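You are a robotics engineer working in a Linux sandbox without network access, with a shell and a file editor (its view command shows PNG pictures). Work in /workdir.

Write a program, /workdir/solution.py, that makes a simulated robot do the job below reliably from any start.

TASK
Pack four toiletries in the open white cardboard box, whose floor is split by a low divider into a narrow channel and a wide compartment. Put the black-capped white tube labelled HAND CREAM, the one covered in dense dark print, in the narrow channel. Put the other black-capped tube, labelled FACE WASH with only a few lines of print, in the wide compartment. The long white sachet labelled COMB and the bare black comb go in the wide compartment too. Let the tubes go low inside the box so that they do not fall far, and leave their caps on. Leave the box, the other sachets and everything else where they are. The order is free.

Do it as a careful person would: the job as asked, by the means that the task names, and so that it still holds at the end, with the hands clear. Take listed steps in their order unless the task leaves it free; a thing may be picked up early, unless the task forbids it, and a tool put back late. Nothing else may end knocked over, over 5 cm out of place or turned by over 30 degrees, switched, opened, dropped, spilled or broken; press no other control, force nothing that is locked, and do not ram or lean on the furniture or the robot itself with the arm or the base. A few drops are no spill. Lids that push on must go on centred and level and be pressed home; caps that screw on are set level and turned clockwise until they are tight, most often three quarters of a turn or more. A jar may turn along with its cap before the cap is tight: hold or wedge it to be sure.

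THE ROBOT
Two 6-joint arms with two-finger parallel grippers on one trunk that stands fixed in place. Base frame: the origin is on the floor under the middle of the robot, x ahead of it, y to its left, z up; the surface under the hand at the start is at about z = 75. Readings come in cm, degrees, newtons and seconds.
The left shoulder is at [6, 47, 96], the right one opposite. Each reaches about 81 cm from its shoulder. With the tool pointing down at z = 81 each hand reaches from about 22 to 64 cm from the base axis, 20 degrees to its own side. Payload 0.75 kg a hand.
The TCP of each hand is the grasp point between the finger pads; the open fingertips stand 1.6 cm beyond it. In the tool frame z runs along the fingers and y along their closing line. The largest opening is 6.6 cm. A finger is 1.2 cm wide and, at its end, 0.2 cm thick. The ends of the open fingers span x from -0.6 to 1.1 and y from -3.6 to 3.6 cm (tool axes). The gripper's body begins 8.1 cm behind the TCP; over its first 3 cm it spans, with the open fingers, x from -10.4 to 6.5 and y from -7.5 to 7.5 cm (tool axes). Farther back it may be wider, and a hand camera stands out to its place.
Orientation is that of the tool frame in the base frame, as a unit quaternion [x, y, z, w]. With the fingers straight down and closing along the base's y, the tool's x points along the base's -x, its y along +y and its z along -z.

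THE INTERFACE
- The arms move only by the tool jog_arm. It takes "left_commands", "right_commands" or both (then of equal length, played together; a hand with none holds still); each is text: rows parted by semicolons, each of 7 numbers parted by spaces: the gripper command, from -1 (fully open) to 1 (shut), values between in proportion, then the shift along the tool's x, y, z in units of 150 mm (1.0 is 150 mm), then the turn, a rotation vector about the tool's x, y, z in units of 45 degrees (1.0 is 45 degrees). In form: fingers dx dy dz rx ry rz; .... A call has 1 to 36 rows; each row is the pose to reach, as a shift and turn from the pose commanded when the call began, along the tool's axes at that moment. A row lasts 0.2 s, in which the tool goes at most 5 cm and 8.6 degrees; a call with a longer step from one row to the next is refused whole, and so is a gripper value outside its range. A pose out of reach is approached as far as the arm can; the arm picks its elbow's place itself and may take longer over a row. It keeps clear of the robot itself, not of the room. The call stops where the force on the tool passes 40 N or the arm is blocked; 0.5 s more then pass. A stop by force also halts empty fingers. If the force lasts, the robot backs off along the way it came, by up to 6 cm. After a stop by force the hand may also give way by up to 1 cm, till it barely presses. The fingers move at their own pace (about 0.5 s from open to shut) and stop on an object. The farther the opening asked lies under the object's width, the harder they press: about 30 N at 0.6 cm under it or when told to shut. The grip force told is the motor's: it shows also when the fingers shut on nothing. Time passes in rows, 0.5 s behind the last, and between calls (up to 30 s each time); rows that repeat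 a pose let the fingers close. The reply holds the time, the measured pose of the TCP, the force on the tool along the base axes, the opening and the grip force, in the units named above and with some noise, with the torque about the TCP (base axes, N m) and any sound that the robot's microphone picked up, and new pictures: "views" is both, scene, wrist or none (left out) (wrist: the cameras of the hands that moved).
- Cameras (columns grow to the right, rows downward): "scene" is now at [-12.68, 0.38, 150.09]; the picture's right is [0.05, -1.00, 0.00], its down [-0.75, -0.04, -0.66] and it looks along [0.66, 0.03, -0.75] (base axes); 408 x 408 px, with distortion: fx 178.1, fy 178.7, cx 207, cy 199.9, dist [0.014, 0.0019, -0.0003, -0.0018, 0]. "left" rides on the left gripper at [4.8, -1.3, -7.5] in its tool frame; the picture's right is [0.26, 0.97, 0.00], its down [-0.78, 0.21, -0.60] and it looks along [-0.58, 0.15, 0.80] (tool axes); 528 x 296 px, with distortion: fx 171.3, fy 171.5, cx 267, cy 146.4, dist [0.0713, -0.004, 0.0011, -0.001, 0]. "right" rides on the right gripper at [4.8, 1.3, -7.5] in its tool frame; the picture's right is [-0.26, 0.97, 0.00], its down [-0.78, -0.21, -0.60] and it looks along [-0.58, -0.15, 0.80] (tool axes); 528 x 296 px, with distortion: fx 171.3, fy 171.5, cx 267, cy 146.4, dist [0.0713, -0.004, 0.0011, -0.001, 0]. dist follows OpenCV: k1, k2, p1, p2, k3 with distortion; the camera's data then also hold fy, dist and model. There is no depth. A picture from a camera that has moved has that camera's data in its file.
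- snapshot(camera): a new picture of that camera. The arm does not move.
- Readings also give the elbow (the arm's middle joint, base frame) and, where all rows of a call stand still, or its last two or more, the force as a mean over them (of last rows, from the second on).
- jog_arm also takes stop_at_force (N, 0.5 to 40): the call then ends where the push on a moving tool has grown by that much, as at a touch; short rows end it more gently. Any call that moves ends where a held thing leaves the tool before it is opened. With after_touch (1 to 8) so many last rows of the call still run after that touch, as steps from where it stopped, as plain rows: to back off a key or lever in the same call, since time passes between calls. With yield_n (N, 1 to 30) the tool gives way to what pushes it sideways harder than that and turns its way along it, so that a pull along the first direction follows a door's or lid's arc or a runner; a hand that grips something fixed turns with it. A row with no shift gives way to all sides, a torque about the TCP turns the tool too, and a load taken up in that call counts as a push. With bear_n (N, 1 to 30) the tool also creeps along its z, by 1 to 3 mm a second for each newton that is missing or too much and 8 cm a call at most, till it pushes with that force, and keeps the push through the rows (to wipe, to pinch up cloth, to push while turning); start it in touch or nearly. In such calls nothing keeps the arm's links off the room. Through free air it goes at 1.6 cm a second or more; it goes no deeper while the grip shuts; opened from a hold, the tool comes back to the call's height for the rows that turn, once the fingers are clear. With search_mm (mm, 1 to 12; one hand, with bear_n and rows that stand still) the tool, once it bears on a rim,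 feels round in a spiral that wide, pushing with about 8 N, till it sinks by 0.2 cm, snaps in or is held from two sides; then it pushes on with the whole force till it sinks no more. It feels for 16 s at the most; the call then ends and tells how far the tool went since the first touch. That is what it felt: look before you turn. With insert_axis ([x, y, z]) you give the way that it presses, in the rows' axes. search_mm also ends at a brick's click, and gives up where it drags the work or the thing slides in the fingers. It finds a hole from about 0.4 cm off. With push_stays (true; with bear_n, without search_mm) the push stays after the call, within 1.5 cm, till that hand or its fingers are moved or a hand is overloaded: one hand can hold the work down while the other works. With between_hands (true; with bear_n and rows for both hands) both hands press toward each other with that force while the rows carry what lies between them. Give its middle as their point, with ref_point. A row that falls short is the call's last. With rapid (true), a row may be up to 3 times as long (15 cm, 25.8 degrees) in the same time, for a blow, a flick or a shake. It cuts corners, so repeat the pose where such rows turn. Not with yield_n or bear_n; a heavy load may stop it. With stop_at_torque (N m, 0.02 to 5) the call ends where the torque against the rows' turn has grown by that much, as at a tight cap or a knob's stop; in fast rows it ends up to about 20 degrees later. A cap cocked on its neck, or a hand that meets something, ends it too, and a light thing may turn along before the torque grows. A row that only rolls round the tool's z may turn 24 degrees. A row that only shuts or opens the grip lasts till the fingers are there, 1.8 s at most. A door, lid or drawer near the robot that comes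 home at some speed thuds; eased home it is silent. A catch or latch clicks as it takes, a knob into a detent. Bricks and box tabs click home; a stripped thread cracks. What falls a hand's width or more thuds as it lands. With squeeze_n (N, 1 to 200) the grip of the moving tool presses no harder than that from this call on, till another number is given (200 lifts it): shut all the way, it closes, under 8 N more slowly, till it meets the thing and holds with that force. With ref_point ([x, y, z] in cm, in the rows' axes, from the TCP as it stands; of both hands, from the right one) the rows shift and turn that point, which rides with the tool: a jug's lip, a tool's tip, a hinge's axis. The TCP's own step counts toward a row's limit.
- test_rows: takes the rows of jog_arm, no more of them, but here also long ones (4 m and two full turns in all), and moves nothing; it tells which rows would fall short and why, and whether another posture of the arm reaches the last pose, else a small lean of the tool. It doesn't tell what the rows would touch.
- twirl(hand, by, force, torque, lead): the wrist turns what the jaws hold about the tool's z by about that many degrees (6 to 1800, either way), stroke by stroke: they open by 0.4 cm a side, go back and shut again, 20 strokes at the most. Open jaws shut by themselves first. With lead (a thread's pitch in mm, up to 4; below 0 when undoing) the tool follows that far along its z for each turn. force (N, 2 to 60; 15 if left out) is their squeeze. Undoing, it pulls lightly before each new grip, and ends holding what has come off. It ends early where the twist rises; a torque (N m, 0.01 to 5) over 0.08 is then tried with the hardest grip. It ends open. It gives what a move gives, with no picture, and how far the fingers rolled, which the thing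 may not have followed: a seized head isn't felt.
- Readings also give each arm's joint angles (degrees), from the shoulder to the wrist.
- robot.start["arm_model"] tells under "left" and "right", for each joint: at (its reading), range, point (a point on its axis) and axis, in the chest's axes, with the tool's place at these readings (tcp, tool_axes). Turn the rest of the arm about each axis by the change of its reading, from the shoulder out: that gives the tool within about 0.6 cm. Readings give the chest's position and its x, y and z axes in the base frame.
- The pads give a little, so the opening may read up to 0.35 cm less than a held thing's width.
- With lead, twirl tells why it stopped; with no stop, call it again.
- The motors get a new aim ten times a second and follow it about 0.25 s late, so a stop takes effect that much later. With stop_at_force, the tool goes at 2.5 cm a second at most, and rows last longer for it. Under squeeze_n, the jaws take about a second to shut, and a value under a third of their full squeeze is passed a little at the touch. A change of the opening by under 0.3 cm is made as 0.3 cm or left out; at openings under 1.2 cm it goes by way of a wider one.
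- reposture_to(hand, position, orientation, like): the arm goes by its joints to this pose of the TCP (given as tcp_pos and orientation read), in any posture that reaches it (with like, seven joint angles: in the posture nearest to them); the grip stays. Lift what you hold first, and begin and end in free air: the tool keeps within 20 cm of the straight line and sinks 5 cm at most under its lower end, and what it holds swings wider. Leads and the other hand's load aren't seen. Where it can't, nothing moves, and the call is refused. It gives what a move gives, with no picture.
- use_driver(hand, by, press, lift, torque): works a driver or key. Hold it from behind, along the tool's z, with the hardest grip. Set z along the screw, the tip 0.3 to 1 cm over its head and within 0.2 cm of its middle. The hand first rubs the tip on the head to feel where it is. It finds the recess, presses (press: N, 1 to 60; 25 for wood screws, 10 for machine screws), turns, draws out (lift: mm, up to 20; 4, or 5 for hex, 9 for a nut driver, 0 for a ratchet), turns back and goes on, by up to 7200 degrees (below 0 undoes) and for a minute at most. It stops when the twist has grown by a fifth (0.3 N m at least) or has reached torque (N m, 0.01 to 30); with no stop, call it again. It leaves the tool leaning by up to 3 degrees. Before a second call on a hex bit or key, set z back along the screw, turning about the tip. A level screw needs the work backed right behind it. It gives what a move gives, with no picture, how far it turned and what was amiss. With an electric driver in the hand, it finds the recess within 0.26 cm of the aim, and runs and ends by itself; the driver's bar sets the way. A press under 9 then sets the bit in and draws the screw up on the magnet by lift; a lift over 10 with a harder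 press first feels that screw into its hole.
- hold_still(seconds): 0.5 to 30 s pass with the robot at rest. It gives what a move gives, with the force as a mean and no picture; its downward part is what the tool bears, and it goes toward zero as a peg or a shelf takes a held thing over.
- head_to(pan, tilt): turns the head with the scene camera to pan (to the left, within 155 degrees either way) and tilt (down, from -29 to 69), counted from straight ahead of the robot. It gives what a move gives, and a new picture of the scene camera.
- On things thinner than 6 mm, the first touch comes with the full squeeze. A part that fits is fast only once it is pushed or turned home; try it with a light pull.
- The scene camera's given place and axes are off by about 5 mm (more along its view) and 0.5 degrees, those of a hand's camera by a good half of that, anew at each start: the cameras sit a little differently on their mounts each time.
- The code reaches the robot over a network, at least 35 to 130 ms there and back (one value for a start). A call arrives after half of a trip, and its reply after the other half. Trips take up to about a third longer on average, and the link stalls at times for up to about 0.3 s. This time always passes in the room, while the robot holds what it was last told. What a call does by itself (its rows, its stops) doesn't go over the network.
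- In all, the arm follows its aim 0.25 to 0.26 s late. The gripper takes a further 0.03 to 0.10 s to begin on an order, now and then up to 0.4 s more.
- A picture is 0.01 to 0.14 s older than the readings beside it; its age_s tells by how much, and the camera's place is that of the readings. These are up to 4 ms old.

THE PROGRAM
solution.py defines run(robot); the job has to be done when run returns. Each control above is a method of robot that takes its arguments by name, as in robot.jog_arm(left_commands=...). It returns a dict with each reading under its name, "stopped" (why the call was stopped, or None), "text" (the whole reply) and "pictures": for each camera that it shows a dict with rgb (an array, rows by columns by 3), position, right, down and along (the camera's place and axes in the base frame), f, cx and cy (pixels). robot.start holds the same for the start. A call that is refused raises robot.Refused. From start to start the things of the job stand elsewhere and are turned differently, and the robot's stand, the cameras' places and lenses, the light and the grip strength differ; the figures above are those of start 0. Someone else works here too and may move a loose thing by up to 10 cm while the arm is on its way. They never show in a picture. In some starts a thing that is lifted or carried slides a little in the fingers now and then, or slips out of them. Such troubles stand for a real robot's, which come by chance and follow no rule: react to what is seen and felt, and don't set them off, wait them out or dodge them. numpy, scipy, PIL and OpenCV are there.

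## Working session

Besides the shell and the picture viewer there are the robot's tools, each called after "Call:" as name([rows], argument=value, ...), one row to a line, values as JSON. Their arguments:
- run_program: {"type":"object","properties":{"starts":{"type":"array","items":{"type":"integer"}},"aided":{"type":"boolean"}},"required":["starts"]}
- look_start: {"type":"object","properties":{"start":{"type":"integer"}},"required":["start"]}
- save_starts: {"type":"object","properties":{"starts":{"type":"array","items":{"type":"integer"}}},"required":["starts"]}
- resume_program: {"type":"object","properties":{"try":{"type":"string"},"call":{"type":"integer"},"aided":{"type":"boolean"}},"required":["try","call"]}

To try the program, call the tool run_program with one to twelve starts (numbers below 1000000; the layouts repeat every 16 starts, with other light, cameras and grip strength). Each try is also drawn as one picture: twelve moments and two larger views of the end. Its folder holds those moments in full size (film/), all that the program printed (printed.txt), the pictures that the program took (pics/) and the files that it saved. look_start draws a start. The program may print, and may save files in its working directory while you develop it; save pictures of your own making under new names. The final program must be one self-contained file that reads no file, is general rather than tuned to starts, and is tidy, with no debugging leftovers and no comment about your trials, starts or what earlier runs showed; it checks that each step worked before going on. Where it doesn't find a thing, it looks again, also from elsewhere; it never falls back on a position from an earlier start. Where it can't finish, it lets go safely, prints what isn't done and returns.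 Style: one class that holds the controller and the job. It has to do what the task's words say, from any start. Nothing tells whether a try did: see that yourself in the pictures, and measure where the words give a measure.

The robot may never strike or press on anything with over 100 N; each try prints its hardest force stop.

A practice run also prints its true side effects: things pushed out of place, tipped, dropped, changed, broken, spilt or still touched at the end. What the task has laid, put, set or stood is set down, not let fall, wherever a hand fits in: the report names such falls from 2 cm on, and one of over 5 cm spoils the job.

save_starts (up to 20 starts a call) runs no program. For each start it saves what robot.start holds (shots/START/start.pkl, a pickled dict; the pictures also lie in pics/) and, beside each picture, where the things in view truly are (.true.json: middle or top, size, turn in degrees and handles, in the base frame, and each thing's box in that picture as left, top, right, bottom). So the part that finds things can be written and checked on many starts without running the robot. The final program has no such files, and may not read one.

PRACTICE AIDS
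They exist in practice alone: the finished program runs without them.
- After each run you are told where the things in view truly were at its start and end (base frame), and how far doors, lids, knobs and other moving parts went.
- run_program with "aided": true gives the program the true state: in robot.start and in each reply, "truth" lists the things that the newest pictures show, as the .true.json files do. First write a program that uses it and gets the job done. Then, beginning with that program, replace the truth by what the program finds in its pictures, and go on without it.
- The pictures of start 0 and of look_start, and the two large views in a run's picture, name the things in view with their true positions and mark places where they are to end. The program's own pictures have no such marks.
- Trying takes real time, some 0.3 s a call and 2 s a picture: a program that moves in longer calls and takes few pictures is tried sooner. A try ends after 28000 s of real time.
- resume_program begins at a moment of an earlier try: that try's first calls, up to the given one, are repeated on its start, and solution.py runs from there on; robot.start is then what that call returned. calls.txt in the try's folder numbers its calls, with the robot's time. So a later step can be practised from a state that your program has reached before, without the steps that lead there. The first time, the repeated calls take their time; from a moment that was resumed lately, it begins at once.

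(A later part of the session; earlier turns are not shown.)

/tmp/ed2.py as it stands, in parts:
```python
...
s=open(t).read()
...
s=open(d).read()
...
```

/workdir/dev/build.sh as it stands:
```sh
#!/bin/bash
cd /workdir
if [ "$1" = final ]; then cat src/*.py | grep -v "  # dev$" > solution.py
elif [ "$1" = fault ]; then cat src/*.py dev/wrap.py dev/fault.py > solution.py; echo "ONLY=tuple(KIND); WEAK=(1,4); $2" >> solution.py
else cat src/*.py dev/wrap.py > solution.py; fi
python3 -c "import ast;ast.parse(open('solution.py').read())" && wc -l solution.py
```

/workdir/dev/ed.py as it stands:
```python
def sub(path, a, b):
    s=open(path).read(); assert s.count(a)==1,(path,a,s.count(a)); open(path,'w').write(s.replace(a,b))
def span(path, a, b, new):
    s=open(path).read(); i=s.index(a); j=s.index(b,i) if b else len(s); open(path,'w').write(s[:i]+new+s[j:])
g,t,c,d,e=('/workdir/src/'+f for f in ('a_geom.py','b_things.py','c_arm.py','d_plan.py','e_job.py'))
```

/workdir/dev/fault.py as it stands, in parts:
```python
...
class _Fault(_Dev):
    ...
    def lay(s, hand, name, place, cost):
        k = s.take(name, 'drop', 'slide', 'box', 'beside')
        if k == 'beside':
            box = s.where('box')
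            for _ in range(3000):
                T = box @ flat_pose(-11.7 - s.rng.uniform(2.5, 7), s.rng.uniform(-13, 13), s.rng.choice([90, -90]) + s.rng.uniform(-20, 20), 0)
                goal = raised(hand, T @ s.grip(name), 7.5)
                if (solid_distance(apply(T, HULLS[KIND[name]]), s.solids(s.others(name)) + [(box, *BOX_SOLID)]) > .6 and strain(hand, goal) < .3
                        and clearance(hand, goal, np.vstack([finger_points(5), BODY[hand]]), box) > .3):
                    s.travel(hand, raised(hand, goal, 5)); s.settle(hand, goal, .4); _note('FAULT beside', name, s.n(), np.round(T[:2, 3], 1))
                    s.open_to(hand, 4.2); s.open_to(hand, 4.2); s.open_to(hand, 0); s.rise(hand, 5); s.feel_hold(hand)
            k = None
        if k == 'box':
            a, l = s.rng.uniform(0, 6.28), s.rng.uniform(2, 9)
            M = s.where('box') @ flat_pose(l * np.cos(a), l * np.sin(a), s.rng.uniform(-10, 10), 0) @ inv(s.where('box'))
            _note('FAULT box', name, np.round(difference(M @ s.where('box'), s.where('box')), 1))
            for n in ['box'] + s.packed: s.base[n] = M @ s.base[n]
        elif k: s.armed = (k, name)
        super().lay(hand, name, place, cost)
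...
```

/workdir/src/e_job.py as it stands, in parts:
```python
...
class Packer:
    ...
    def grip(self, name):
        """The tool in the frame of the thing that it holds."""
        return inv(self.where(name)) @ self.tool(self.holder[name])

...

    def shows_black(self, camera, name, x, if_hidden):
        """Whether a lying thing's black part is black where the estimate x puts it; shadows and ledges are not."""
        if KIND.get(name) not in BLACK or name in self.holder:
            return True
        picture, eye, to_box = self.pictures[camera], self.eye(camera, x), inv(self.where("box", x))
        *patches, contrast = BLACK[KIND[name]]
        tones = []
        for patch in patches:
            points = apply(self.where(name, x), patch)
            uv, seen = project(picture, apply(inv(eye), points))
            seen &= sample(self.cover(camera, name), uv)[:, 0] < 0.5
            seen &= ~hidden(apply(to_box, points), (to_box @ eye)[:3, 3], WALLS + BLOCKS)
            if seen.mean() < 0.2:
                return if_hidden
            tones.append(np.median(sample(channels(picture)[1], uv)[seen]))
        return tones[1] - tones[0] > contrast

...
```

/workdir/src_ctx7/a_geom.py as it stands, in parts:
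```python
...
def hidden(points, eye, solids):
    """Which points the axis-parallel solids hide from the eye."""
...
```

```bash
cd /workdir && for s in 141 142 147 150 153; do echo == $s; grep -E "FAULT|^rake|^relay|Setback|^(hand cream|face wash|sachet|comb) (left|right)" runs/036_start$s/notes.txt | grep -A4 FAULT | grep -v slipped | cut -c1-130 | head -14; done; echo; grep -v -E "settle|box sup" runs/036_start144/notes.txt | sed -n 14,60p | cut -c1-170
```

```text
== 141
FAULT beside hand cream 24 [37.  -1.9]
hand cream left 9.28 [2.  7.3 0. ] [  2.5  10.   -0.1 -25.9  20.5   0. ]
relay right left 2.5528035346907236 4.477082129708096 [-3.2  8.7  0. ] [27.24640945 -7.6305415 ] 146.52203551242354
sachet left 0.59 [ 0.3 22.9  1. ] [  0.5  -0.3 180.1   0.1   0.    0.1]
FAULT beside sachet 96 [37.7  2.2]
sachet left 4.07 [-0.4 42.   0. ] [ 1.5 -0.   0.   9.8 -0.   0. ]
relay left left 0.5927092008792878 2.288706731278672 [ -0.4 -42.    1. ] [27.15874698 17.79847757] -91.50309452056185
comb right 8.86 [-3.2 21.8  1. ] [ -1.2  -1.9 193.9  22.6 -24.6   0.1]
--
FAULT beside comb 169 [37.  -0.1]
comb left 2.44 [ 0.9 34.3  0. ] [ 0.3 -5.1 -8.9  3.4 -9.2  0.2]
face wash left 0.34 [-1.3 30.6  1. ] [ -1.   -5.6 163.4  -3.7   9.6   0. ]
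FAULT beside face wash 212 [38.2 16. ]
face wash left 0.71 [ 2.8 22.9  1. ] [-1.  -2.3 89.6 -5.2 -6.8  0. ]
== 142
FAULT beside hand cream 23 [44.3 28.1]
hand cream left 3.23 [ 3.5 38.5  1. ] [  2.8  10.1 180.2 -20.9 -26.5   0. ]
sachet left 0.64 [ 0.  25.3  1. ] [  0.6  -0.3 180.    0.3   0.    0.1]
FAULT beside sachet 65 [42.1  6.3]
sachet left 66.02 [ 0.4 41.8  1. ] [  1.3  -0.3 179.7  -9.6  -0.1   0. ]
relay right left 0.6362806964710593 34.60091071384265 [ -0.4 -42.    1. ] [29.91629362 14.66373118] 89.99340923641495
rake left 0.51 [0.  0.4 2.5] [-0.   -0.38 -0.92] [36.1  5.8]
--
FAULT beside comb 139 [42.3  4.1]
comb left 6.54 [-7.5 -6.8  0. ] [  0.6  -2.  207.7   7.7  29.3   0. ]
relay right left 1.1735609680508847 0.3366387834785939 [-5.5  8.   0. ] [27.60272669 13.06409338] 85.74137481192062
face wash left 0.53 [ 0.9 33.4  1. ] [  1.5  -2.6 149.2  -7.7 -11.2   0. ]
FAULT beside face wash 198 [43.9 20.2]
face wash left 0.54 [-1.8 40.5  1. ] [  1.5  -3.9 126.6  -4.5  -7.5   0. ]
== 147
FAULT beside hand cream 23 [44.5 13.3]
hand cream left 8.56 [  3.5 -40.4   0. ] [ -3.3  10.  179.5 -30.   -5.8   1.5]
relay left left 6.853610525312072 0.8578837189250627 [ 3.5 42.   1. ] [28.74093494 -0.36385026] 90.0009621723784
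sachet right 2.4 [ 0.4 21.9  0. ] [-0.3 -1.4  0.1 -1.3 28.5  0. ]
FAULT beside sachet 88 [42.1 -7.5]
sachet right 2.68 [ 0.1 26.6  1. ] [  0.4  -2.3 182.    0.1 -24.5   0.2]
comb right 3.21 [ 1.1 20.7  0. ] [-0.6 -1.8  2.1 -7.1 27.3  0.4]
FAULT beside comb 130 [ 42.4 -12.1]
comb right 3.39 [ 0.9 27.3  1. ] [  1.2  -3.6 180.4   0.  -17.8   0.2]
face wash left 1.81 [ 3.  12.4  0. ] [ -1.9   1.1  -2.9 -19.7 -29.9   0. ]
FAULT beside face wash 173 [43.5  8.6]
face wash left 1.95 [ 0.8 16.1  0. ] [  0.1   0.4 -14.5 -21.1 -24.3   0.1]
== 150
FAULT beside hand cream 44 [38.9 -9.8]
hand cream right 10.56 [ 2.9 35.3  1. ] [  1.9  10.1 180.8 -16.1 -35.    1.2]
relay left right 3.2475205521946107 1.8322563703845243 [ 2.8 42.   1. ] [25.94960469 -1.97204099] 67.30395184925878
sachet right 0.54 [ 0.1 19.   0. ] [-0.4 -6.   0.   0.3  0.   0.1]
FAULT beside sachet 103 [ 37.7 -12.3]
sachet right 3.28 [ 0.4 42.   1. ] [  1.4  -6.1 180.   -9.8  -0.    0. ]
relay right right 0.5472322631615412 1.5158180812053352 [  0.4 -42.    0. ] [27.52928114 -5.96403912] -86.94664351943354
comb right 0.92 [ 1.1 19.7  1. ] [  0.6   2.2 180.1  -2.  -20.1   0. ]
FAULT beside comb 159 [ 37.4 -17.6]
comb right 1.17 [-1.8 19.6  0. ] [ 1.1  1.6  0.9  1.2 17.9  0. ]
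face wash right 0.27 [ 0.  23.7  1. ] [ -0.1  -1.6 207.4  -1.1  -1.4   0. ]
FAULT beside face wash 201 [38.  -9.2]
face wash right 0.06 [ 1.6 16.1  0. ] [-1.9 -2.  20.2 -3.8  8.2  0. ]
== 153
FAULT beside hand cream 24 [38.2 12.7]
hand cream left 4.75 [ 3.5 -1.6  0. ] [ -2.9  10.1  -0.1 -29.7  18.5   0. ]
relay left left 3.3167167826187454 0.2791442668877015 [  2.  -21.6   0. ] [26.52960994  6.49615213] 69.01401146636414
sachet right 0.72 [-0.1 26.   1. ] [  0.5  -6.  180.    1.   -0.3   0. ]
FAULT beside sachet 88 [ 36.9 -10.6]
sachet right 1.68 [-0.4 33.8  0. ] [ 1.5 -6.2  0.2  4.4  1.2  0. ]
comb right 1.48 [ 1.5 23.6  0. ] [ 0.4  2.   0.8 -3.8 30.   0. ]
FAULT beside comb 134 [ 36.7 -10.9]
comb left 1.93 [ 0.9 30.6  0. ] [  0.4   0.2  -3.9   0.7 -15.7   0.2]
face wash right 0.57 [-0.1 33.4  1. ] [  1.   -1.6 221.8   0.   -8.5   0. ]
FAULT beside face wash 180 [ 37.3 -11.7]
face wash right 0.48 [ 0.6 33.6  1. ] [  1.7  -2.5 230.   -0.5   2.9   0. ]

down [ 0.03 -0.05  0.03 -0.5  -0.11 -0.01]
gap 3.19 3.642800573851193 [ 0.08  0.62 -0.01  0.56  0.31 -0.38]
  [19] fit left hand cream sup 0.35 n 35 at [27.79 19.86 75.91] 3.5 moved 0.48 4.0 err [ 0.79 -0.44  0.01] tilt 86 hand [-0.1 -0.2  0.   0.  -0.1 -4. ]
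FAULT beside hand cream 23 [38.8 18.2]
Setback: the hand cream slipped out.
sightings scene hand cream [[0.9, 39.1, 19.15, 255.0], [0.88, 37.6, 8.65, 180.0], [0.43, 31.6, -2.15, 275.0]]
  [31] fit left hand cream sup 0.80 n 99 at [39.05 18.81 75.9 ] -107.4 moved 0.38 2.5 err [ 0.45 -0.59 -0.  ] tilt 86 
  [31] fit left hand cream sup 0.00 n 99 at [38.85 17.87 75.9 ] 75.3 moved 1.41 0.2 err [ 0.25 -1.53 -0.  ] tilt 86 
hand cream left 3.43 [ 3.5 41.6  1. ] [  3.   10.1 179.4 -20.9 -27.3   0. ]
  [33] fit left hand cream sup 0.74 n 73 at [39.13 18.71 75.9 ] -107.2 moved 0.18 0.3 err [ 0.53 -0.69  0.  ] tilt 86 
  [35] fit left hand cream sup 0.00 n 99 at [39.3  18.7  75.91] -106.5 moved 0.21 0.8 err [ 0.7  -0.7   0.01] tilt 86 
Setback: the hand cream is not where it was.
sightings scene hand cream [[0.9, 39.1, 19.13, 255.0], [0.9, 37.9, 8.93, 180.0], [0.41, 31.6, -2.17, 275.0]]
  [39] fit left hand cream sup 0.89 n 99 at [39.07 18.78 75.9 ] -107.1 moved 0.38 2.1 err [ 0.47 -0.62 -0.  ] tilt 86 
  [39] fit left hand cream sup 0.00 n 99 at [38.86 17.85 75.9 ] 74.6 moved 1.40 0.5 err [ 0.26 -1.55 -0.  ] tilt 86 
hand cream left 3.43 [ 3.5 42.   1. ] [  3.   10.1 179.4 -21.1 -27.1   0. ]
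  [41] fit left hand cream sup 0.76 n 71 at [39.14 18.69 75.9 ] -107.2 moved 0.16 0.2 err [ 0.54 -0.71  0.  ] tilt 86 
  [43] fit left hand cream sup 0.00 n 99 at [39.29 18.7  75.9 ] -106.6 moved 0.16 0.8 err [ 0.69 -0.7   0.  ] tilt 86 
Setback: the hand cream is not where it was.
sightings scene hand cream [[0.9, 37.9, 8.9, 180.0], [0.9, 39.1, 19.1, 255.0], [0.41, 31.6, -2.2, 275.0]]
  [47] fit left hand cream sup 0.75 n 99 at [39.05 18.74 75.89] -107.0 moved 0.38 2.0 err [ 0.45 -0.66 -0.01] tilt 86 
  [47] fit left hand cream sup 0.00 n 99 at [39.01 18.21 75.9 ] 77.6 moved 0.95 2.7 err [ 0.41 -1.19 -0.  ] tilt 86 
hand cream left 3.48 [ 3.5 41.7  1. ] [  3.1  10.1 179.2 -21.2 -27.9   0. ]
  [49] fit left hand cream sup 0.81 n 73 at [39.13 18.66 75.9 ] -107.0 moved 0.17 0.1 err [ 0.53 -0.74 -0.  ] tilt 86 
  [51] fit left hand cream sup 0.00 n 99 at [39.26 18.69 75.9 ] -106.3 moved 0.15 0.8 err [ 0.66 -0.71  0.  ] tilt 86 
Setback: the hand cream is not where it was.
  [53] fit left sachet sup 0.83 n 112 at [32.46 -2.71 75.45] 89.7 moved 1.58 0.3 err [ 0.46 -0.71 -0.05] tilt 0 
sachet left 1.14 [-0.4 24.6  1. ] [  0.1  -0.1 180.    2.4   8.1   0. ]
  [55] fit left sachet sup 0.77 n 74 at [32.44 -2.18 75.45] 89.3 moved 0.68 0.5 err [ 0.44 -0.18 -0.05] tilt 0 
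  [57] fit left sachet sup 0.86 n 73 at [32.53 -1.99 75.45] 89.3 moved 0.22 0.1 err [ 0.53  0.01 -0.05] tilt 0 
down [ 0.2  -0.17  0.18 -0.53 -0.81  0.28]
gap 0.15 5.44 [ 0.39 -0.21  0.18 -0.7  -1.12  0.44]
FAULT beside sachet 67 [37.7 -3.5]
Setback: the sachet slipped out.
sightings scene sachet [[0.98, 36.4, -4.49, 275.0], [0.57, 40.6, -1.19, 335.0], [0.56, 30.1, 1.51, 355.0]]
  [75] fit left sachet sup 0.73 n 96 at [36.34 -4.12 75.45] -84.5 moved 0.41 0.6 err [ 0.24 -0.42  0.05] tilt None 
sachet left 1.18 [ 0.3 25.5  0. ] [ 0.4 -0.1 -0.1 -1.7 -8.2  0.1]
  [77] fit left sachet sup 0.66 n 48 at [36.38 -4.14 75.45] -84.5 moved 0.06 0.1 err [ 0.28 -0.44  0.05] tilt None 
  [79] fit left sachet sup 1.00 n 30 at [36.41 -4.07 75.44] -84.1 moved 0.08 0.5 err [ 0.31 -0.37  0.04] tilt None 
down [ 0.26 -0.13  0.28 -0.76 -0.58  0.52]
gap 0.15 5.44 [ 0.12 -0.29  0.26 -0.99 -0.43  0.83]
sachet cost 1.01 [ 0.3  0.  -0.  -1.6 -7.4  0.1]
sachet cost 0.99 [ 0.3  0.1  0.  -1.7 -6.8  0. ]
sachet cost 1.03 [ 0.3  0.  -0.  -1.6 -7.7  0.1]
down [-0.06 -0.04  0.79 -0.12 -0.1  -0.03]
  [94] fit left sachet sup 0.83 n 47 at [58.33  3.86 75.95] -7.8 moved 1.34 7.7 err [ 1.63 -1.14  0.15] tilt None 
  [96] fit left comb sup 0.91 n 124 at [ 36.69 -24.84  75.2 ] 82.3 moved 0.69 2.8 err [-0.21 -0.24 -0.  ] tilt 0 
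```

```bash
cd /workdir && cat dev/raw.py | head -12; python3 - <<'E'
import cv2,numpy as np
a=[cv2.imread(f'/workdir/runs/036_start144/ov_{n:03d}_left.jpg') for n in (33,35,19)]+[cv2.imread('/workdir/runs/036_start144/ov_031_left.jpg')]
cv2.imwrite('/workdir/pics/m.png',cv2.resize(np.vstack([np.hstack(a[:2]),np.hstack(a[2:])]),None,fx=.8,fy=.8,interpolation=cv2.INTER_AREA))
E
```

```text
import sys,glob,cv2,numpy as np
# raw.py scale run:call[:cam] ...
sc=float(sys.argv[1]); ims=[]
for a in sys.argv[2:]:
    run,n=a.split(':')[:2]
    f=[f for f in sorted(glob.glob(f'/workdir/runs/{run}/ov_%03d_*.jpg'%int(n)))][0]
    im=cv2.imread(f)
    if 'scene' in f: im=cv2.resize(im[280:530,190:636],(1056,592))
    ims.append(cv2.resize(im,None,fx=sc,fy=sc,interpolation=cv2.INTER_AREA))
c=min(len(ims),max(1,int(1.8/sc+.01)))
while len(ims)%c: ims.append(ims[0]*0)
cv2.imwrite('/workdir/pics/m.png',np.vstack([np.hstack(ims[i:i+c]) for i in range(0,len(ims),c)]))
```

View /workdir/pics/m.png

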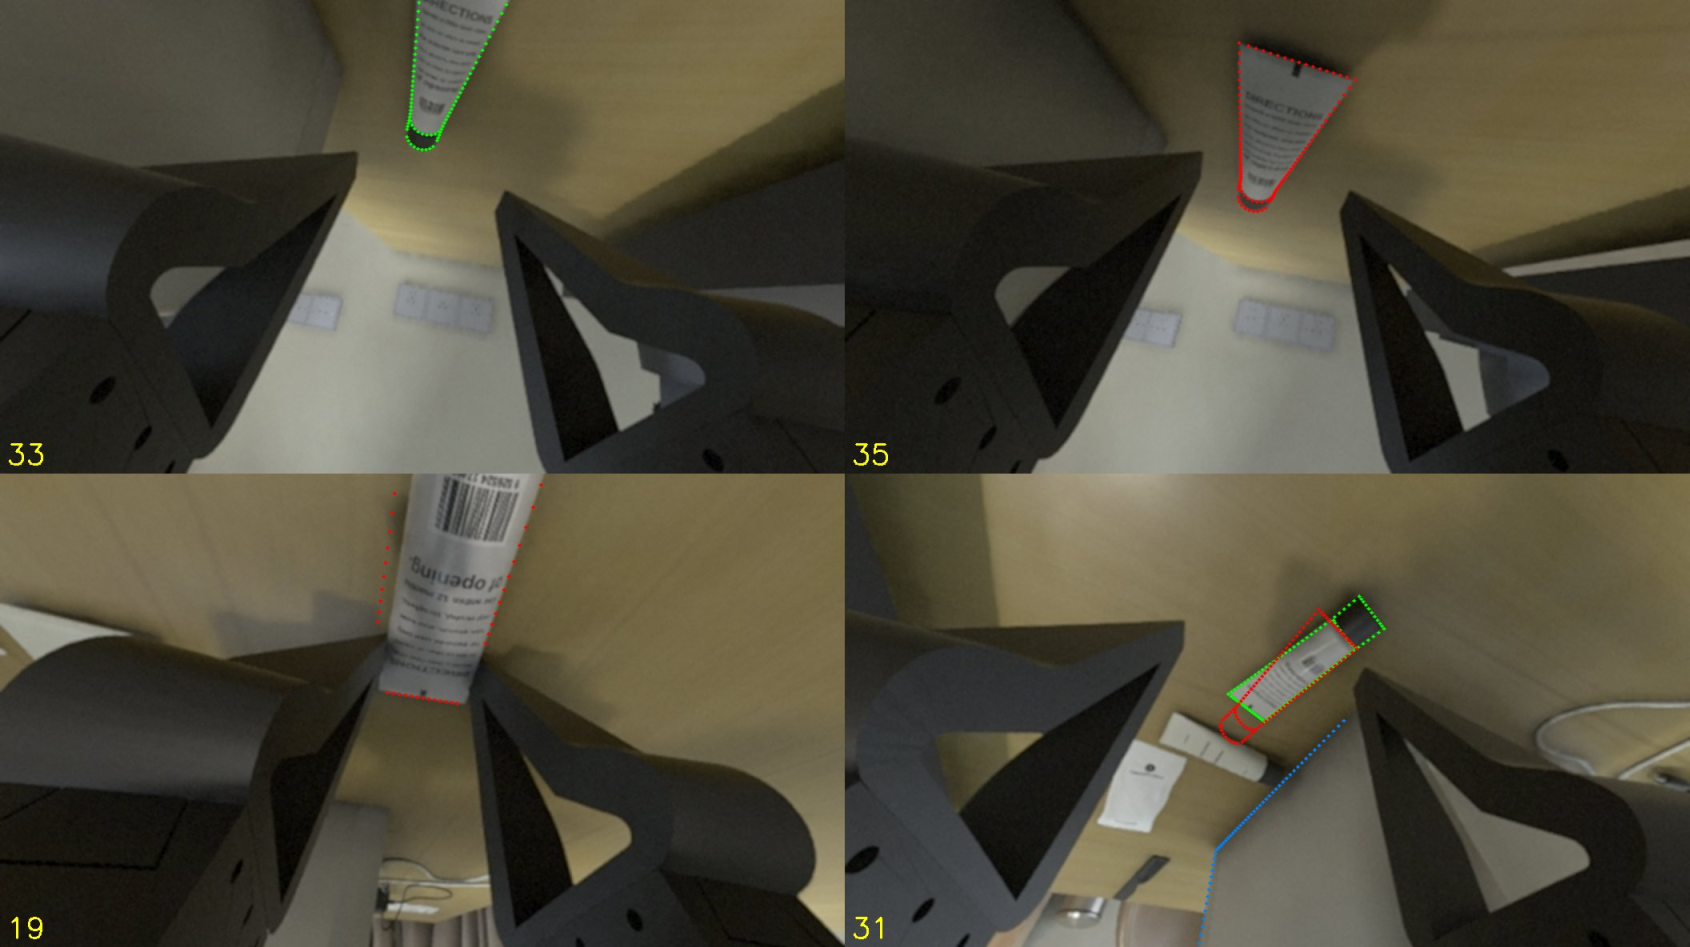

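```bash
cd /workdir && python3 - <<'E'
import sys; sys.path.insert(0,'dev')
from ed import *
sub(e,'''    def shows_black(self, camera, name, x, if_hidden):
        """Whether a lying thing's black part is black where the estimate x puts it; shadows and ledges are not."""
''','''    def shows_black(self, camera, name, x, trusted):
        """Whether a lying thing's black part is black where the estimate x puts it; shadows and ledges are not.

        Where the pose is trusted already, that part may be dim or hidden.
        """
''')
sub(e,'return if_hidden','return trusted')
sub(e,'return tones[1] - tones[0] > contrast','return tones[1] - tones[0] > contrast * (0.5 if trusted else 1)')
sub('dev/fault.py','s.rng.uniform(2.5, 7)','s.rng.uniform(2.5, 5)')
sub('dev/fault.py','s.rng.uniform(-20, 20)','s.rng.uniform(-10, 10)')
sub('dev/fault.py','T @ s.grip(name), 7.5)','T @ s.grip(name), 7 + _ / 600)')
E
dev/build.sh fault "COUNT=4; KINDS=('beside',)"
```

```text
1790 solution.py
```

Call:
run_program(starts=[144,145,146,149,154,156], aided=true)

```text
start 144: the program ran to its end; ended at 1187 s after 551 calls; force stops 0; side effects: none; picture: runs/037_start144/film.png
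truly, at the start (base frame, cm): hand cream tube middle [27.0, 20.0, 75.9], turned -90.0 degrees; face wash tube middle [37.0, 9.1, 75.9], turned -92.0 degrees; comb sachet middle [32.0, -2.0, 75.5], turned 0.0 degrees; comb middle [36.9, -24.6, 75.2], turned -7.0 degrees; tube cap middle [21.8, 20.0, 76.3], turned -90.0 degrees; tube cap middle [42.2, 8.9, 76.3], turned -92.0 degrees; white box middle [56.2, 5.0, 82.5], turned -93.0 degrees
truly, at the end (base frame, cm): hand cream tube middle [42.7, 1.1, 75.9], turned -6.0 degrees; narrow box compartment top [56.7, 14.9, 75.3], turned -93.0 degrees; face wash tube middle [59.1, 1.9, 76.5], turned -135.0 degrees; wide box compartment top [56.1, 1.8, 75.3], turned -93.0 degrees; comb sachet middle [39.3, -2.1, 75.7]; comb middle [56.3, 4.0, 75.6], turned 88.0 degrees
! faults {'sachet': 'beside', 'comb': 'beside', 'face wash': 'beside', 'hand cream': 'beside'}
Setback: the hand cream slipped out.
Setback: the hand cream is nowhere to be seen.
Setback: the hand cream is nowhere to be seen.
Setback: the hand cream is nowhere to be seen.
Setback: the sachet slipped out.
Setback: the sachet is not where it was.
Setback: the sachet is not where it was.
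Setback: the sachet is not where it was.
Setback: the face wash slipped out.
Setback: the hand cream is nowhere to be seen.
Setback: the hand cream is nowhere to be seen.
Setback: the hand cream is nowhere to be seen.
Setback: the hand cream is nowhere to be seen.
Setback: the sachet is not where it was.
Setback: the sachet is not where it was.
Setback: the hand cream is nowhere to be seen.
Setback: the hand cream is nowhere to be seen.
Setback: the hand cream is nowhere to be seen.
Setback: the hand cream is nowhere to be seen.
Not done: the hand cream is not in its compartment.

start 145: the program ran to its end; ended at 1119 s after 440 calls; force stops 0; side effects: none; picture: runs/037_start145/film.png
truly, at the start (base frame, cm): hand cream tube middle [27.0, 25.0, 75.9], turned -90.0 degrees; narrow box compartment top [56.7, 19.9, 75.3], turned -93.0 degrees; face wash tube middle [37.0, 14.1, 75.9], turned -92.0 degrees; wide box compartment top [56.1, 6.8, 75.3], turned -93.0 degrees; comb sachet middle [32.0, 3.0, 75.5], turned 0.0 degrees; comb middle [33.1, -12.7, 75.2], turned 73.0 degrees; tube cap middle [42.2, 13.9, 76.3], turned -92.0 degrees; tube cap middle [21.8, 25.0, 76.3], turned -90.0 degrees; white box middle [56.2, 10.0, 82.5], turned -93.0 degrees
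truly, at the end (base frame, cm): hand cream tube middle [37.0, 4.3, 75.9], turned 169.0 degrees; face wash tube middle [61.3, 5.8, 76.3], turned 38.0 degrees; wide box compartment top [56.0, 6.8, 75.3], turned -93.0 degrees; comb sachet middle [38.0, 0.2, 76.2]; comb middle [57.1, 1.3, 75.6], turned 88.0 degrees
! faults {'face wash': 'beside', 'sachet': 'beside', 'hand cream': 'beside', 'comb': 'beside'}
Setback: the hand cream slipped out.
Setback: the hand cream had to be drawn into the open.
Setback: the fingers missed the hand cream.
Setback: the hand cream is nowhere to be seen.
Setback: the sachet slipped out.
Setback: the sachet is not where it was.
Setback: the sachet is not where it was.
Setback: the sachet is not where it was.
Setback: the face wash slipped out.
Setback: the hand cream is nowhere to be seen.
Setback: the hand cream is nowhere to be seen.
Setback: the hand cream is nowhere to be seen.
Setback: the hand cream is nowhere to be seen.
Setback: the sachet is not where it was.
Setback: the sachet is not where it was.
Setback: the sachet is not where it was.
Setback: the sachet is not where it was.
Setback: the hand cream is nowhere to be seen.
Setback: the hand cream is nowhere to be seen.
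Setback: the hand cream is nowhere to be seen.
Setback: the hand cream is nowhere to be seen.
Setback: the sachet is not where it was.
Setback: the sachet is not where it was.
Not done: the hand cream is not in its compartment.

start 146: the program ran to its end; ended at 547 s after 207 calls; force stops 0; side effects: none; picture: runs/037_start146/film.png
truly, at the start (base frame, cm): hand cream tube middle [32.0, 25.0, 75.9], turned -90.0 degrees; face wash tube middle [42.0, 14.1, 75.9], turned -92.0 degrees; comb sachet middle [37.0, 3.0, 75.5], turned 0.0 degrees; comb middle [49.1, -19.7, 75.2], turned 71.0 degrees; tube cap middle [26.8, 25.0, 76.3], turned -90.0 degrees; tube cap middle [47.2, 13.9, 76.3], turned -92.0 degrees; white box middle [61.3, 10.0, 82.5], turned -93.0 degrees
truly, at the end (base frame, cm): hand cream tube middle [59.4, 19.8, 76.3], turned -87.0 degrees; narrow box compartment top [61.5, 19.9, 75.3], turned -92.0 degrees; face wash tube middle [64.5, 5.8, 76.6], turned -151.0 degrees; wide box compartment top [61.0, 6.7, 75.3], turned -92.0 degrees; comb sachet middle [61.3, 11.2, 75.7]; comb middle [61.6, 11.0, 76.5], turned -92.0 degrees
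! faults {'comb': 'beside', 'hand cream': 'beside', 'sachet': 'beside', 'face wash': 'beside'}
Setback: the hand cream slipped out.
Setback: the hand cream is not where it was.
Setback: the hand cream is not where it was.
Setback: the hand cream is not where it was.
Setback: the face wash slipped out.
Setback: the hand cream had to be drawn into the open.

start 149: the program ran to its end; ended at 817 s after 257 calls; force stops 0; side effects: none; picture: runs/037_start149/film.png
truly, at the start (base frame, cm): hand cream tube middle [32.0, 20.0, 75.9], turned -90.0 degrees; face wash tube middle [42.0, 9.1, 75.9], turned -92.0 degrees; comb sachet middle [37.0, -2.0, 75.5], turned 0.0 degrees; comb middle [38.7, -24.7, 75.2], turned -54.0 degrees; tube cap middle [26.8, 20.0, 76.3], turned -90.0 degrees; tube cap middle [47.2, 8.9, 76.3], turned -92.0 degrees
truly, at the end (base frame, cm): hand cream tube middle [59.5, 15.0, 76.3], turned -90.0 degrees; narrow box compartment top [61.7, 14.9, 75.3], turned -93.0 degrees; face wash tube middle [62.4, 3.1, 76.5], turned -106.0 degrees; wide box compartment top [61.1, 1.8, 75.3], turned -93.0 degrees; comb sachet middle [44.6, -3.5, 75.4]; comb middle [61.6, 5.0, 75.6], turned -91.0 degrees
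! faults {'comb': 'beside', 'hand cream': 'beside', 'face wash': 'beside', 'sachet': 'beside'}
Setback: the hand cream slipped out.
Setback: the sachet slipped out.
Setback: the sachet is not where it was.
Setback: the sachet is not where it was.
Setback: the sachet is not where it was.
Setback: the face wash slipped out.
Setback: the face wash had to be drawn into the open.
Setback: the sachet is not where it was.
Setback: the sachet is not where it was.
Setback: the sachet is not where it was.
Setback: the sachet is not where it was.
Setback: the sachet is not where it was.
Setback: the sachet is not where it was.
Setback: the sachet is not where it was.
Setback: the sachet is not where it was.
Not done: the sachet is not in its compartment.

start 154: the program ran to its end; ended at 520 s after 236 calls; force stops 0; side effects: none; picture: runs/037_start154/film.png
truly, at the start (base frame, cm): hand cream tube middle [27.0, 15.0, 75.9], turned -90.0 degrees; face wash tube middle [37.0, 4.1, 75.9], turned -92.0 degrees; comb sachet middle [32.0, -7.0, 75.5], turned 0.0 degrees; comb middle [31.1, -26.8, 75.2], turned -40.0 degrees; tube cap middle [21.8, 15.0, 76.3], turned -90.0 degrees; tube cap middle [42.2, 3.9, 76.3], turned -92.0 degrees; white box middle [56.2, 0.0, 82.5], turned -93.0 degrees
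truly, at the end (base frame, cm): face wash tube middle [60.4, -1.4, 76.4], turned -70.0 degrees; comb sachet middle [55.6, -4.8, 75.7]; comb middle [56.8, 3.0, 75.6], turned -89.0 degrees
! faults {'sachet': 'beside', 'hand cream': 'beside', 'face wash': 'beside', 'comb': 'beside'}
Setback: the hand cream slipped out.
Setback: the sachet slipped out.
Setback: the sachet had to be drawn into the open.
Setback: the comb slipped out.
Setback: the face wash slipped out.

start 156: the program ran to its end; ended at 604 s after 261 calls; force stops 1, the hardest at 43 N; side effects: none; picture: runs/037_start156/film.png
truly, at the start (base frame, cm): hand cream tube middle [37.0, 30.0, 75.9], turned -90.0 degrees; face wash tube middle [47.0, 19.1, 75.9], turned -92.0 degrees; comb sachet middle [42.0, 8.0, 75.5], turned 0.0 degrees; comb middle [45.3, -14.4, 75.2], turned 170.0 degrees; tube cap middle [31.8, 30.0, 76.3], turned -90.0 degrees; tube cap middle [52.2, 18.9, 76.3], turned -92.0 degrees
truly, at the end (base frame, cm): hand cream tube middle [64.7, 25.0, 76.3], turned -87.0 degrees; narrow box compartment top [66.7, 24.9, 75.3], turned -93.0 degrees; face wash tube middle [64.4, 12.7, 76.3], turned 94.0 degrees; wide box compartment top [66.1, 11.8, 75.3], turned -93.0 degrees; comb sachet middle [66.9, 15.9, 75.7]; comb middle [66.6, 16.6, 76.6], turned -94.0 degrees
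! faults {'comb': 'beside', 'hand cream': 'beside', 'face wash': 'beside', 'sachet': 'beside'}
Setback: the hand cream slipped out.
Setback: the hand cream had to be drawn into the open.
Setback: the sachet slipped out.
Setback: the sachet had to be drawn into the open.
Setback: the comb slipped out.
Setback: the face wash slipped out.
Setback: the face wash had to be drawn into the open.
```

```bash
cd /workdir && f(){ grep -v -E "settle|box sup" runs/037_start$1/notes.txt | sed 's/ tilt.*//' | cut -c1-140; }; echo == 144; f 144 | grep -A14 "FAULT beside hand"; f 144 | grep -A12 "FAULT beside sachet"; echo ...;  f 144 | grep -E "sachet" | tail -8; echo == 145; f 145 | grep -A36 "FAULT beside hand"; echo ...; f 145 | grep -E "sachet" | tail -8; echo == 146;  f 146 | grep -A12 "FAULT beside hand"; echo == 149;  f 149 | grep -A10 "FAULT beside sach"
```

```text
== 144
FAULT beside hand cream 23 [39.5 -0.2]
Setback: the hand cream slipped out.
sightings scene hand cream [[0.9, 37.6, 8.71, 180.0], [0.42, 31.3, -2.69, 275.0], [0.4, 32.8, -6.29, 240.0]]
sightings left hand cream [[0.63, 36.7, 8.32, 180.0], [0.46, 21.1, -34.28, 355.0], [0.45, 42.1, -20.18, 315.0]]
sightings left hand cream [[0.4, 6.3, -13.6, 175.0], [0.35, 6.3, 6.2, 145.0], [0.19, -6.9, -4.3, 60.0]]
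sightings left hand cream [[0.41, 5.1, -11.8, 170.0], [0.35, 4.8, 6.8, 145.0], [0.21, -6.6, -3.1, 55.0]]
sightings left hand cream [[0.26, 68.2, 27.52, 135.0], [0.24, 34.9, 7.12, 225.0], [0.22, 66.4, 21.52, 15.0]]
sightings left hand cream [[0.39, 5.4, -13.9, 175.0], [0.34, 4.8, 11.9, 160.0], [0.31, -5.7, -13.9, 10.0]]
sightings left hand cream [[0.43, 4.5, -11.5, 175.0], [0.37, -5.7, -11.5, 10.0], [0.36, 3.6, 12.5, 160.0]]
sightings left hand cream [[0.0, 68.2, 48.78, 0.0], [0.0, 68.2, 48.48, 0.0], [0.0, 68.2, 48.18, 0.0]]
sightings left hand cream [[0.58, 8.4, 13.1, 355.0], [0.49, -2.1, 13.4, 180.0], [0.3, 4.5, 4.7, 160.0]]
sightings left hand cream [[0.57, 7.2, 13.1, 355.0], [0.49, -3.3, 13.4, 180.0], [0.28, 3.0, 5.3, 160.0]]
sightings left hand cream [[0.59, 37.3, 8.29, 180.0], [0.26, 40.0, -30.11, 90.0], [0.15, 42.7, 14.59, 90.0]]
sightings left hand cream [[0.48, 6.6, 5.9, 180.0], [0.47, 5.4, -13.6, 180.0], [0.42, 7.8, 13.4, 0.0]]
sightings left hand cream [[0.52, 4.8, 6.2, 180.0], [0.52, 3.9, -11.8, 180.0], [0.38, -3.3, 13.4, 180.0]]
FAULT beside sachet 102 [39.8 -3.3]
Setback: the sachet slipped out.
sightings scene sachet [[0.89, 40.0, -3.03, 80.0], [0.52, 40.3, 8.37, 0.0], [0.51, 44.5, -9.03, 170.0]]
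  [110] fit left sachet sup 0.57 n 96 at [39.89 -2.86 75.45] 84.4 moved 0.21 4.5 err [ 0.59 -0.76 -0.25]
sightings left sachet [[0.89, 39.4, -2.98, 85.0], [0.57, 42.1, -32.68, 220.0], [0.53, 44.2, -9.58, 165.0]]
sightings left sachet [[0.47, 3.9, -14.2, 0.0], [0.34, 4.8, -10.3, 325.0], [0.34, 8.1, -1.9, 270.0]]
sightings left sachet [[0.42, 2.7, -15.1, 205.0], [0.36, 0.3, -5.8, 180.0], [0.32, 6.6, -0.7, 270.0]]
  [114] fit left sachet sup 0.70 n 92 at [39.85 -2.82 75.45] 82.7 moved 0.54 2.3 err [ 0.55 -0.72 -0.25]
sachet right 50.09 [-0.4 42.   0. ] [ 1.4 -2.2 19.4  7.3 14.3  0. ]
relay right left 1.214551141372051 46.587616391306156 [ -0.4 -42.    1. ] [34.66291069 -4.74805153] -44.10680849029127
rake right 1.13 [ 0.  -2.5  2. ] [-0.   -0.58 -0.82] [27.2 -1.2]
  [121] fit right sachet sup 0.92 n 26 at [40.1  -2.57 75.45] 83.3 moved 0.33 0.6 err [ 0.8  -0.47 -0.25]
  [123] fit right sachet sup 0.35 n 62 at [40.32 -2.51 75.44] 82.8 moved 0.26 0.6 err [ 1.02 -0.41 -0.26]
...
  [406] fit right sachet sup 0.57 n 96 at [40.04 -2.85 75.45] -96.8 moved 0.37 1.8 err [ 0.74 -0.75 -0.25]
  [408] fit right sachet sup 0.20 n 96 at [49.54 -4.58 77.57] -147.5 moved 0.94 6.8 err [10.24 -2.48  1.87]
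sightings right sachet [[0.43, 46.0, 4.15, 10.0], [0.35, 44.2, -1.55, 315.0], [0.33, 32.2, 3.25, 355.0]]
sightings right sachet [[0.51, -2.1, 4.4, 320.0], [0.5, 1.2, 8.0, 0.0], [0.48, 7.2, 8.6, 270.0]]
sightings right sachet [[0.66, 6.3, 6.8, 265.0], [0.57, -3.3, 2.6, 145.0], [0.54, -0.3, 5.9, 0.0]]
  [412] fit right sachet sup 0.63 n 96 at [57.35 -2.61 77.61] -3.4 moved 0.69 1.2 err [18.05 -0.51  1.91]
  [414] fit right sachet sup 0.35 n 96 at [57.25 -2.38 77.61] -3.3 moved 0.31 0.3 err [17.95 -0.28  1.91]
  [550] fit left sachet sup 0.35 n 96 at [57.11 -2.45 77.6 ] -3.4 moved 0.14 0.5 err [17.81 -0.35  1.9 ]
== 145
FAULT beside hand cream 23 [39.6  3.7]
Setback: the hand cream slipped out.
sightings scene hand cream [[0.89, 37.9, 14.63, 180.0], [0.8, 38.8, 4.13, 265.0], [0.42, 31.6, 3.53, 275.0]]
  [31] fit left hand cream sup 0.88 n 99 at [38.93  4.15 75.9 ] -96.3 moved 0.14 1.3 err [0.13 0.15 0.  ]
  [31] fit left hand cream sup 0.00 n 99 at [39.    4.62 75.9 ] 85.5 moved 0.58 0.5 err [ 0.2   0.62 -0.  ]
hand cream left 43.01 [  1.7 -13.9   0. ] [ -2.3  10.1   1.  -26.1  21.1   0. ]
relay right left 2.5544864374343956 21.800548509374067 [  3.4 -42.    0. ] [25.65185411 -1.67220666] -76.60809950060415
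rake left 2.24 [-1.3 -0.2  3.6] [ 0.    0.27 -0.96] [26.1  5.6]
  [33] fit left hand cream sup 0.94 n 82 at [39.03  4.04 75.9 ] -95.9 moved 0.19 0.4 err [ 0.23  0.04 -0.  ]
  [35] fit left hand cream sup 0.94 n 65 at [39.04  4.08 75.9 ] -95.9 moved 0.05 0.1 err [ 0.24  0.08 -0.  ]
down [ 0.23  0.04  0.44 -0.21 -0.16 -0.12]
Setback: the hand cream had to be drawn into the open.
sightings scene hand cream [[0.9, 37.6, 14.56, 180.0], [0.49, 33.7, -0.74, 230.0], [0.47, 36.4, 4.06, 75.0]]
sightings left hand cream [[0.92, 37.3, 14.26, 180.0], [0.41, 29.8, -4.04, 45.0], [0.34, 32.8, 13.06, 225.0]]
sightings left hand cream [[0.0, 10.8, 14.9, 0.0], [0.0, 10.8, 14.6, 0.0], [0.0, 10.8, 14.3, 0.0]]
sightings left hand cream [[0.0, 10.8, 14.9, 0.0], [0.0, 10.8, 14.6, 0.0], [0.0, 10.8, 14.3, 0.0]]
sightings left hand cream [[0.27, 33.1, 15.08, 145.0], [0.24, 31.6, 9.38, 210.0], [0.23, 68.2, 25.88, 225.0]]
sightings left hand cream [[0.39, 6.6, 11.9, 205.0], [0.34, 5.4, -13.6, 175.0], [0.32, -2.1, 13.4, 185.0]]
sightings left hand cream [[0.41, 4.8, 12.8, 190.0], [0.38, 3.9, -11.5, 175.0], [0.3, -3.0, 13.4, 180.0]]
sightings left hand cream [[0.0, 68.2, 54.67, 0.0], [0.0, 68.2, 54.37, 0.0], [0.0, 68.2, 54.07, 0.0]]
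sightings left hand cream [[0.58, 8.1, 13.4, 355.0], [0.51, 6.3, 5.9, 180.0], [0.42, -2.1, 11.9, 200.0]]
sightings left hand cream [[0.56, 4.8, 6.2, 180.0], [0.52, 7.2, 13.1, 355.0], [0.38, -3.3, 13.1, 175.0]]
  [49] fit left hand cream sup 0.30 n 99 at [54.57 22.5  76.2 ] -165.0 moved 0.73 2.3 err [19.17 18.1  -0.  ]
  [49] fit left hand cream sup 0.00 n 99 at [57.11 20.23 76.25] 4.2 moved 3.06 13.5 err [21.71 15.83  0.05]
sightings left hand cream [[0.64, 37.3, 13.93, 180.0], [0.45, 35.5, 4.93, 255.0], [0.35, 39.1, -28.37, 105.0]]
sightings left hand cream [[0.56, 7.2, 6.2, 180.0], [0.5, 7.8, 13.7, 0.0], [0.41, -2.1, 13.7, 180.0]]
sightings left hand cream [[0.57, 5.4, 6.2, 180.0], [0.41, 4.2, -11.8, 175.0], [0.4, 5.1, 14.6, 140.0]]
  [53] fit left hand cream sup 0.00 n 97 at [62.02 25.1  77.88] 137.8 moved 0.94 1.0 err [26.62 20.7   1.68]
  [53] fit left hand cream sup 0.21 n 99 at [62.66 24.43 77.84] -36.2 moved 0.53 7.0 err [27.26 20.03  1.64]
sightings left hand cream [[0.9, 37.6, 14.27, 180.0], [0.42, 29.8, -4.33, 40.0], [0.34, 31.9, 8.27, 225.0]]
sightings left hand cream [[0.42, 6.6, 4.7, 225.0], [0.24, 10.2, 5.3, 315.0], [0.23, 0.6, 4.4, 235.0]]
sightings left hand cream [[0.43, 4.2, 5.3, 225.0], [0.25, 8.4, 5.3, 305.0], [0.0, 10.8, 14.9, 0.0]]
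  [57] fit left hand cream sup 0.17 n 99 at [60.09 15.   77.85] -138.4 moved 0.89 1.0 err [24.69 10.6   1.65]
  [57] fit left hand cream sup 0.00 n 99 at [62.35 14.63 78.07] 39.6 moved 1.60 3.3 err [26.95 10.23  1.87]
  [59] fit left hand cream sup 0.00 n 99 at [63.88 13.99 76.3 ] -136.6 moved 0.80 2.4 err [28.48  9.59  0.1 ]
  [59] fit left hand cream sup 0.00 n 99 at [64.32 14.02 76.3 ] 41.3 moved 1.15 1.4 err [28.92  9.62  0.1 ]
sightings left hand cream [[0.61, 35.8, 4.64, 265.0], [0.44, 33.4, -0.76, 230.0], [0.36, 29.8, -4.66, 40.0]]
...
sightings left sachet [[0.68, 1.2, 11.9, 0.0], [0.53, 6.3, 6.8, 85.0], [0.49, -2.7, -3.7, 0.0]]
  [431] fit left sachet sup 0.47 n 96 at [53.    5.26 75.85] 176.8 moved 0.97 2.4 err [15.    5.06 -0.35]
  [433] fit left sachet sup 0.35 n 96 at [53.17 -0.07 75.74] -145.8 moved 0.56 3.3 err [15.17 -0.27 -0.46]
sightings left sachet [[0.48, 38.2, -1.09, 100.0], [0.43, 32.5, -32.29, 0.0], [0.4, 42.1, 1.91, 320.0]]
sightings left sachet [[0.6, 7.2, 7.4, 85.0], [0.54, -5.1, 11.9, 180.0], [0.53, 1.2, 14.0, 165.0]]
sightings left sachet [[0.59, 0.3, 12.2, 180.0], [0.59, 6.3, 6.8, 265.0], [0.5, -6.3, 11.6, 0.0]]
  [437] fit left sachet sup 0.69 n 96 at [55.71  0.91 77.57] -142.0 moved 1.30 8.1 err [17.71  0.71  1.37]
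  [439] fit left sachet sup 0.61 n 96 at [55.81  0.75 77.59] -141.2 moved 0.19 1.1 err [17.81  0.55  1.39]
== 146
FAULT beside hand cream 23 [44.   3.4]
Setback: the hand cream slipped out.
sightings scene hand cream [[0.89, 42.1, 14.04, 180.0], [0.84, 43.3, 4.14, 90.0], [0.46, 35.8, 3.24, 275.0]]
  [31] fit left hand cream sup 0.00 n 99 at [43.33  4.12 75.89] 90.4 moved 0.13 0.7 err [-0.37 -0.18 -0.01]
  [31] fit left hand cream sup 0.00 n 99 at [43.38  3.49 75.89] -89.3 moved 0.67 0.8 err [-0.32 -0.81 -0.01]
sightings left hand cream [[0.93, 43.6, 3.86, 90.0], [0.86, 41.8, 13.76, 180.0], [0.35, 17.5, -15.94, 295.0]]
sightings left hand cream [[0.34, 6.0, -13.6, 175.0], [0.22, -6.6, -5.2, 60.0], [0.18, 6.3, -4.3, 100.0]]
sightings left hand cream [[0.38, 4.5, -11.8, 175.0], [0.24, -6.6, -3.4, 60.0], [0.18, 5.1, -2.8, 100.0]]
  [35] fit left hand cream sup 0.86 n 99 at [43.39  4.09 75.89] 90.1 moved 0.33 0.2 err [-0.31 -0.21 -0.01]
  [35] fit left hand cream sup 0.00 n 88 at [43.46  4.42 75.9 ] -96.0 moved 0.59 6.1 err [-0.24  0.12  0.  ]
hand cream left 34.78 [ 3.5 42.   1. ] [  3.1  10.1 179.1 -21.1 -27.7   0. ]
relay left left 2.617106967819083 32.05058488895927 [ 3.5 42.   1. ] [27.69912041  9.95757198] 79.20652193447594
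rake left 0.68 [-1.3 -2.4  2. ] [-0.   -0.59 -0.81] [29.4  4.1]
== 149
FAULT beside sachet 82 [44.3 -2.6]
Setback: the sachet slipped out.
sightings scene sachet [[0.98, 44.2, -3.48, 265.0], [0.5, 70.0, 38.22, 135.0], [0.5, 44.8, 8.82, 175.0]]
  [90] fit left sachet sup 0.79 n 96 at [44.25 -3.25 75.46] -92.5 moved 0.25 2.5 err [-0.35  0.25  0.06]
sachet right 54.21 [ 0.4 42.   1. ] [ -0.   -2.3 193.4  -7.2 -30.    1. ]
relay right left 1.9129054528295792 35.744944268494635 [  0.4 -42.    0. ] [31.49596561  4.93018133] -66.07190007363582
rake right 0.3 [-0.   2.3  1.7] [ 0.    0.56 -0.83] [35.3 -2.9]
  [97] fit right sachet sup 0.00 n 7 at [44.39 -3.16 75.46] -92.3 moved 0.00 0.0 err [-0.21  0.34  0.06]
Setback: the sachet is not where it was.
sightings scene sachet [[0.96, 44.5, -3.36, 85.0], [0.5, 49.6, -7.56, 185.0], [0.48, 70.0, 38.34, 135.0]]
  [101] fit right sachet sup 0.81 n 96 at [44.55 -3.28 75.46] 87.6 moved 0.09 2.6 err [-0.05  0.22  0.06]
```

```bash
cd /workdir && grep -A4 "^rake" runs/037_start146/notes.txt | cut -c1-120 | head -12; ls runs/037_start144/ov_0[23456]*; python3 dev/raw.py .55 037_start144:123 037_start144:412 037_start145:35 037_start145:43 037_start145:439 037_start146:31 037_start146:37 037_start149:97 037_start144:31
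```

```text
rake left 0.68 [-1.3 -2.4  2. ] [-0.   -0.59 -0.81] [29.4  4.1]
  [37] fit left hand cream sup 0.00 n 4 at [43.39  4.09 75.89] 90.1 moved 0.00 0.0 err [-0.31 -0.21 -0.01] tilt 86 
Setback: the hand cream is not where it was.
  [39] fit scene box sup 0.77 n 512 at [60.83  9.82 82.5 ] -2.6 moved 0.38 0.4  
  [39] fit scene box sup 0.68 n 514 at [60.85  9.83 82.5 ] 177.5 moved 0.43 0.5  
--
rake left 0.68 [-1.3 -2.5  1.9] [-0.   -0.59 -0.81] [29.4  4.1]
  [47] fit left hand cream sup 0.00 n 3 at [43.35  4.05 75.89] 89.9 moved 0.00 0.0 err [-0.35 -0.25 -0.01] tilt 86 
Setback: the hand cream is not where it was.
  [49] fit scene box sup 0.77 n 512 at [60.85  9.62 82.5 ] -2.6 moved 0.48 0.5  
  [49] fit scene box sup 0.68 n 514 at [60.83  9.65 82.5 ] 177.5 moved 0.54 0.5  
--
runs/037_start144/ov_029_scene.jpg
runs/037_start144/ov_031_left.jpg
runs/037_start144/ov_033_left.jpg
runs/037_start144/ov_035_left.jpg
runs/037_start144/ov_037_left.jpg
runs/037_start144/ov_039_left.jpg
runs/037_start144/ov_041_left.jpg
runs/037_start144/ov_043_left.jpg
runs/037_start144/ov_045_left.jpg
runs/037_start144/ov_047_left.jpg
runs/037_start144/ov_049_scene.jpg
runs/037_start144/ov_051_left.jpg
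runs/037_start144/ov_053_left.jpg
runs/037_start144/ov_055_left.jpg
runs/037_start144/ov_057_left.jpg
runs/037_start144/ov_059_left.jpg
runs/037_start144/ov_061_left.jpg
runs/037_start144/ov_063_left.jpg
runs/037_start144/ov_065_left.jpg
runs/037_start144/ov_067_scene.jpg
runs/037_start144/ov_069_left.jpg
```

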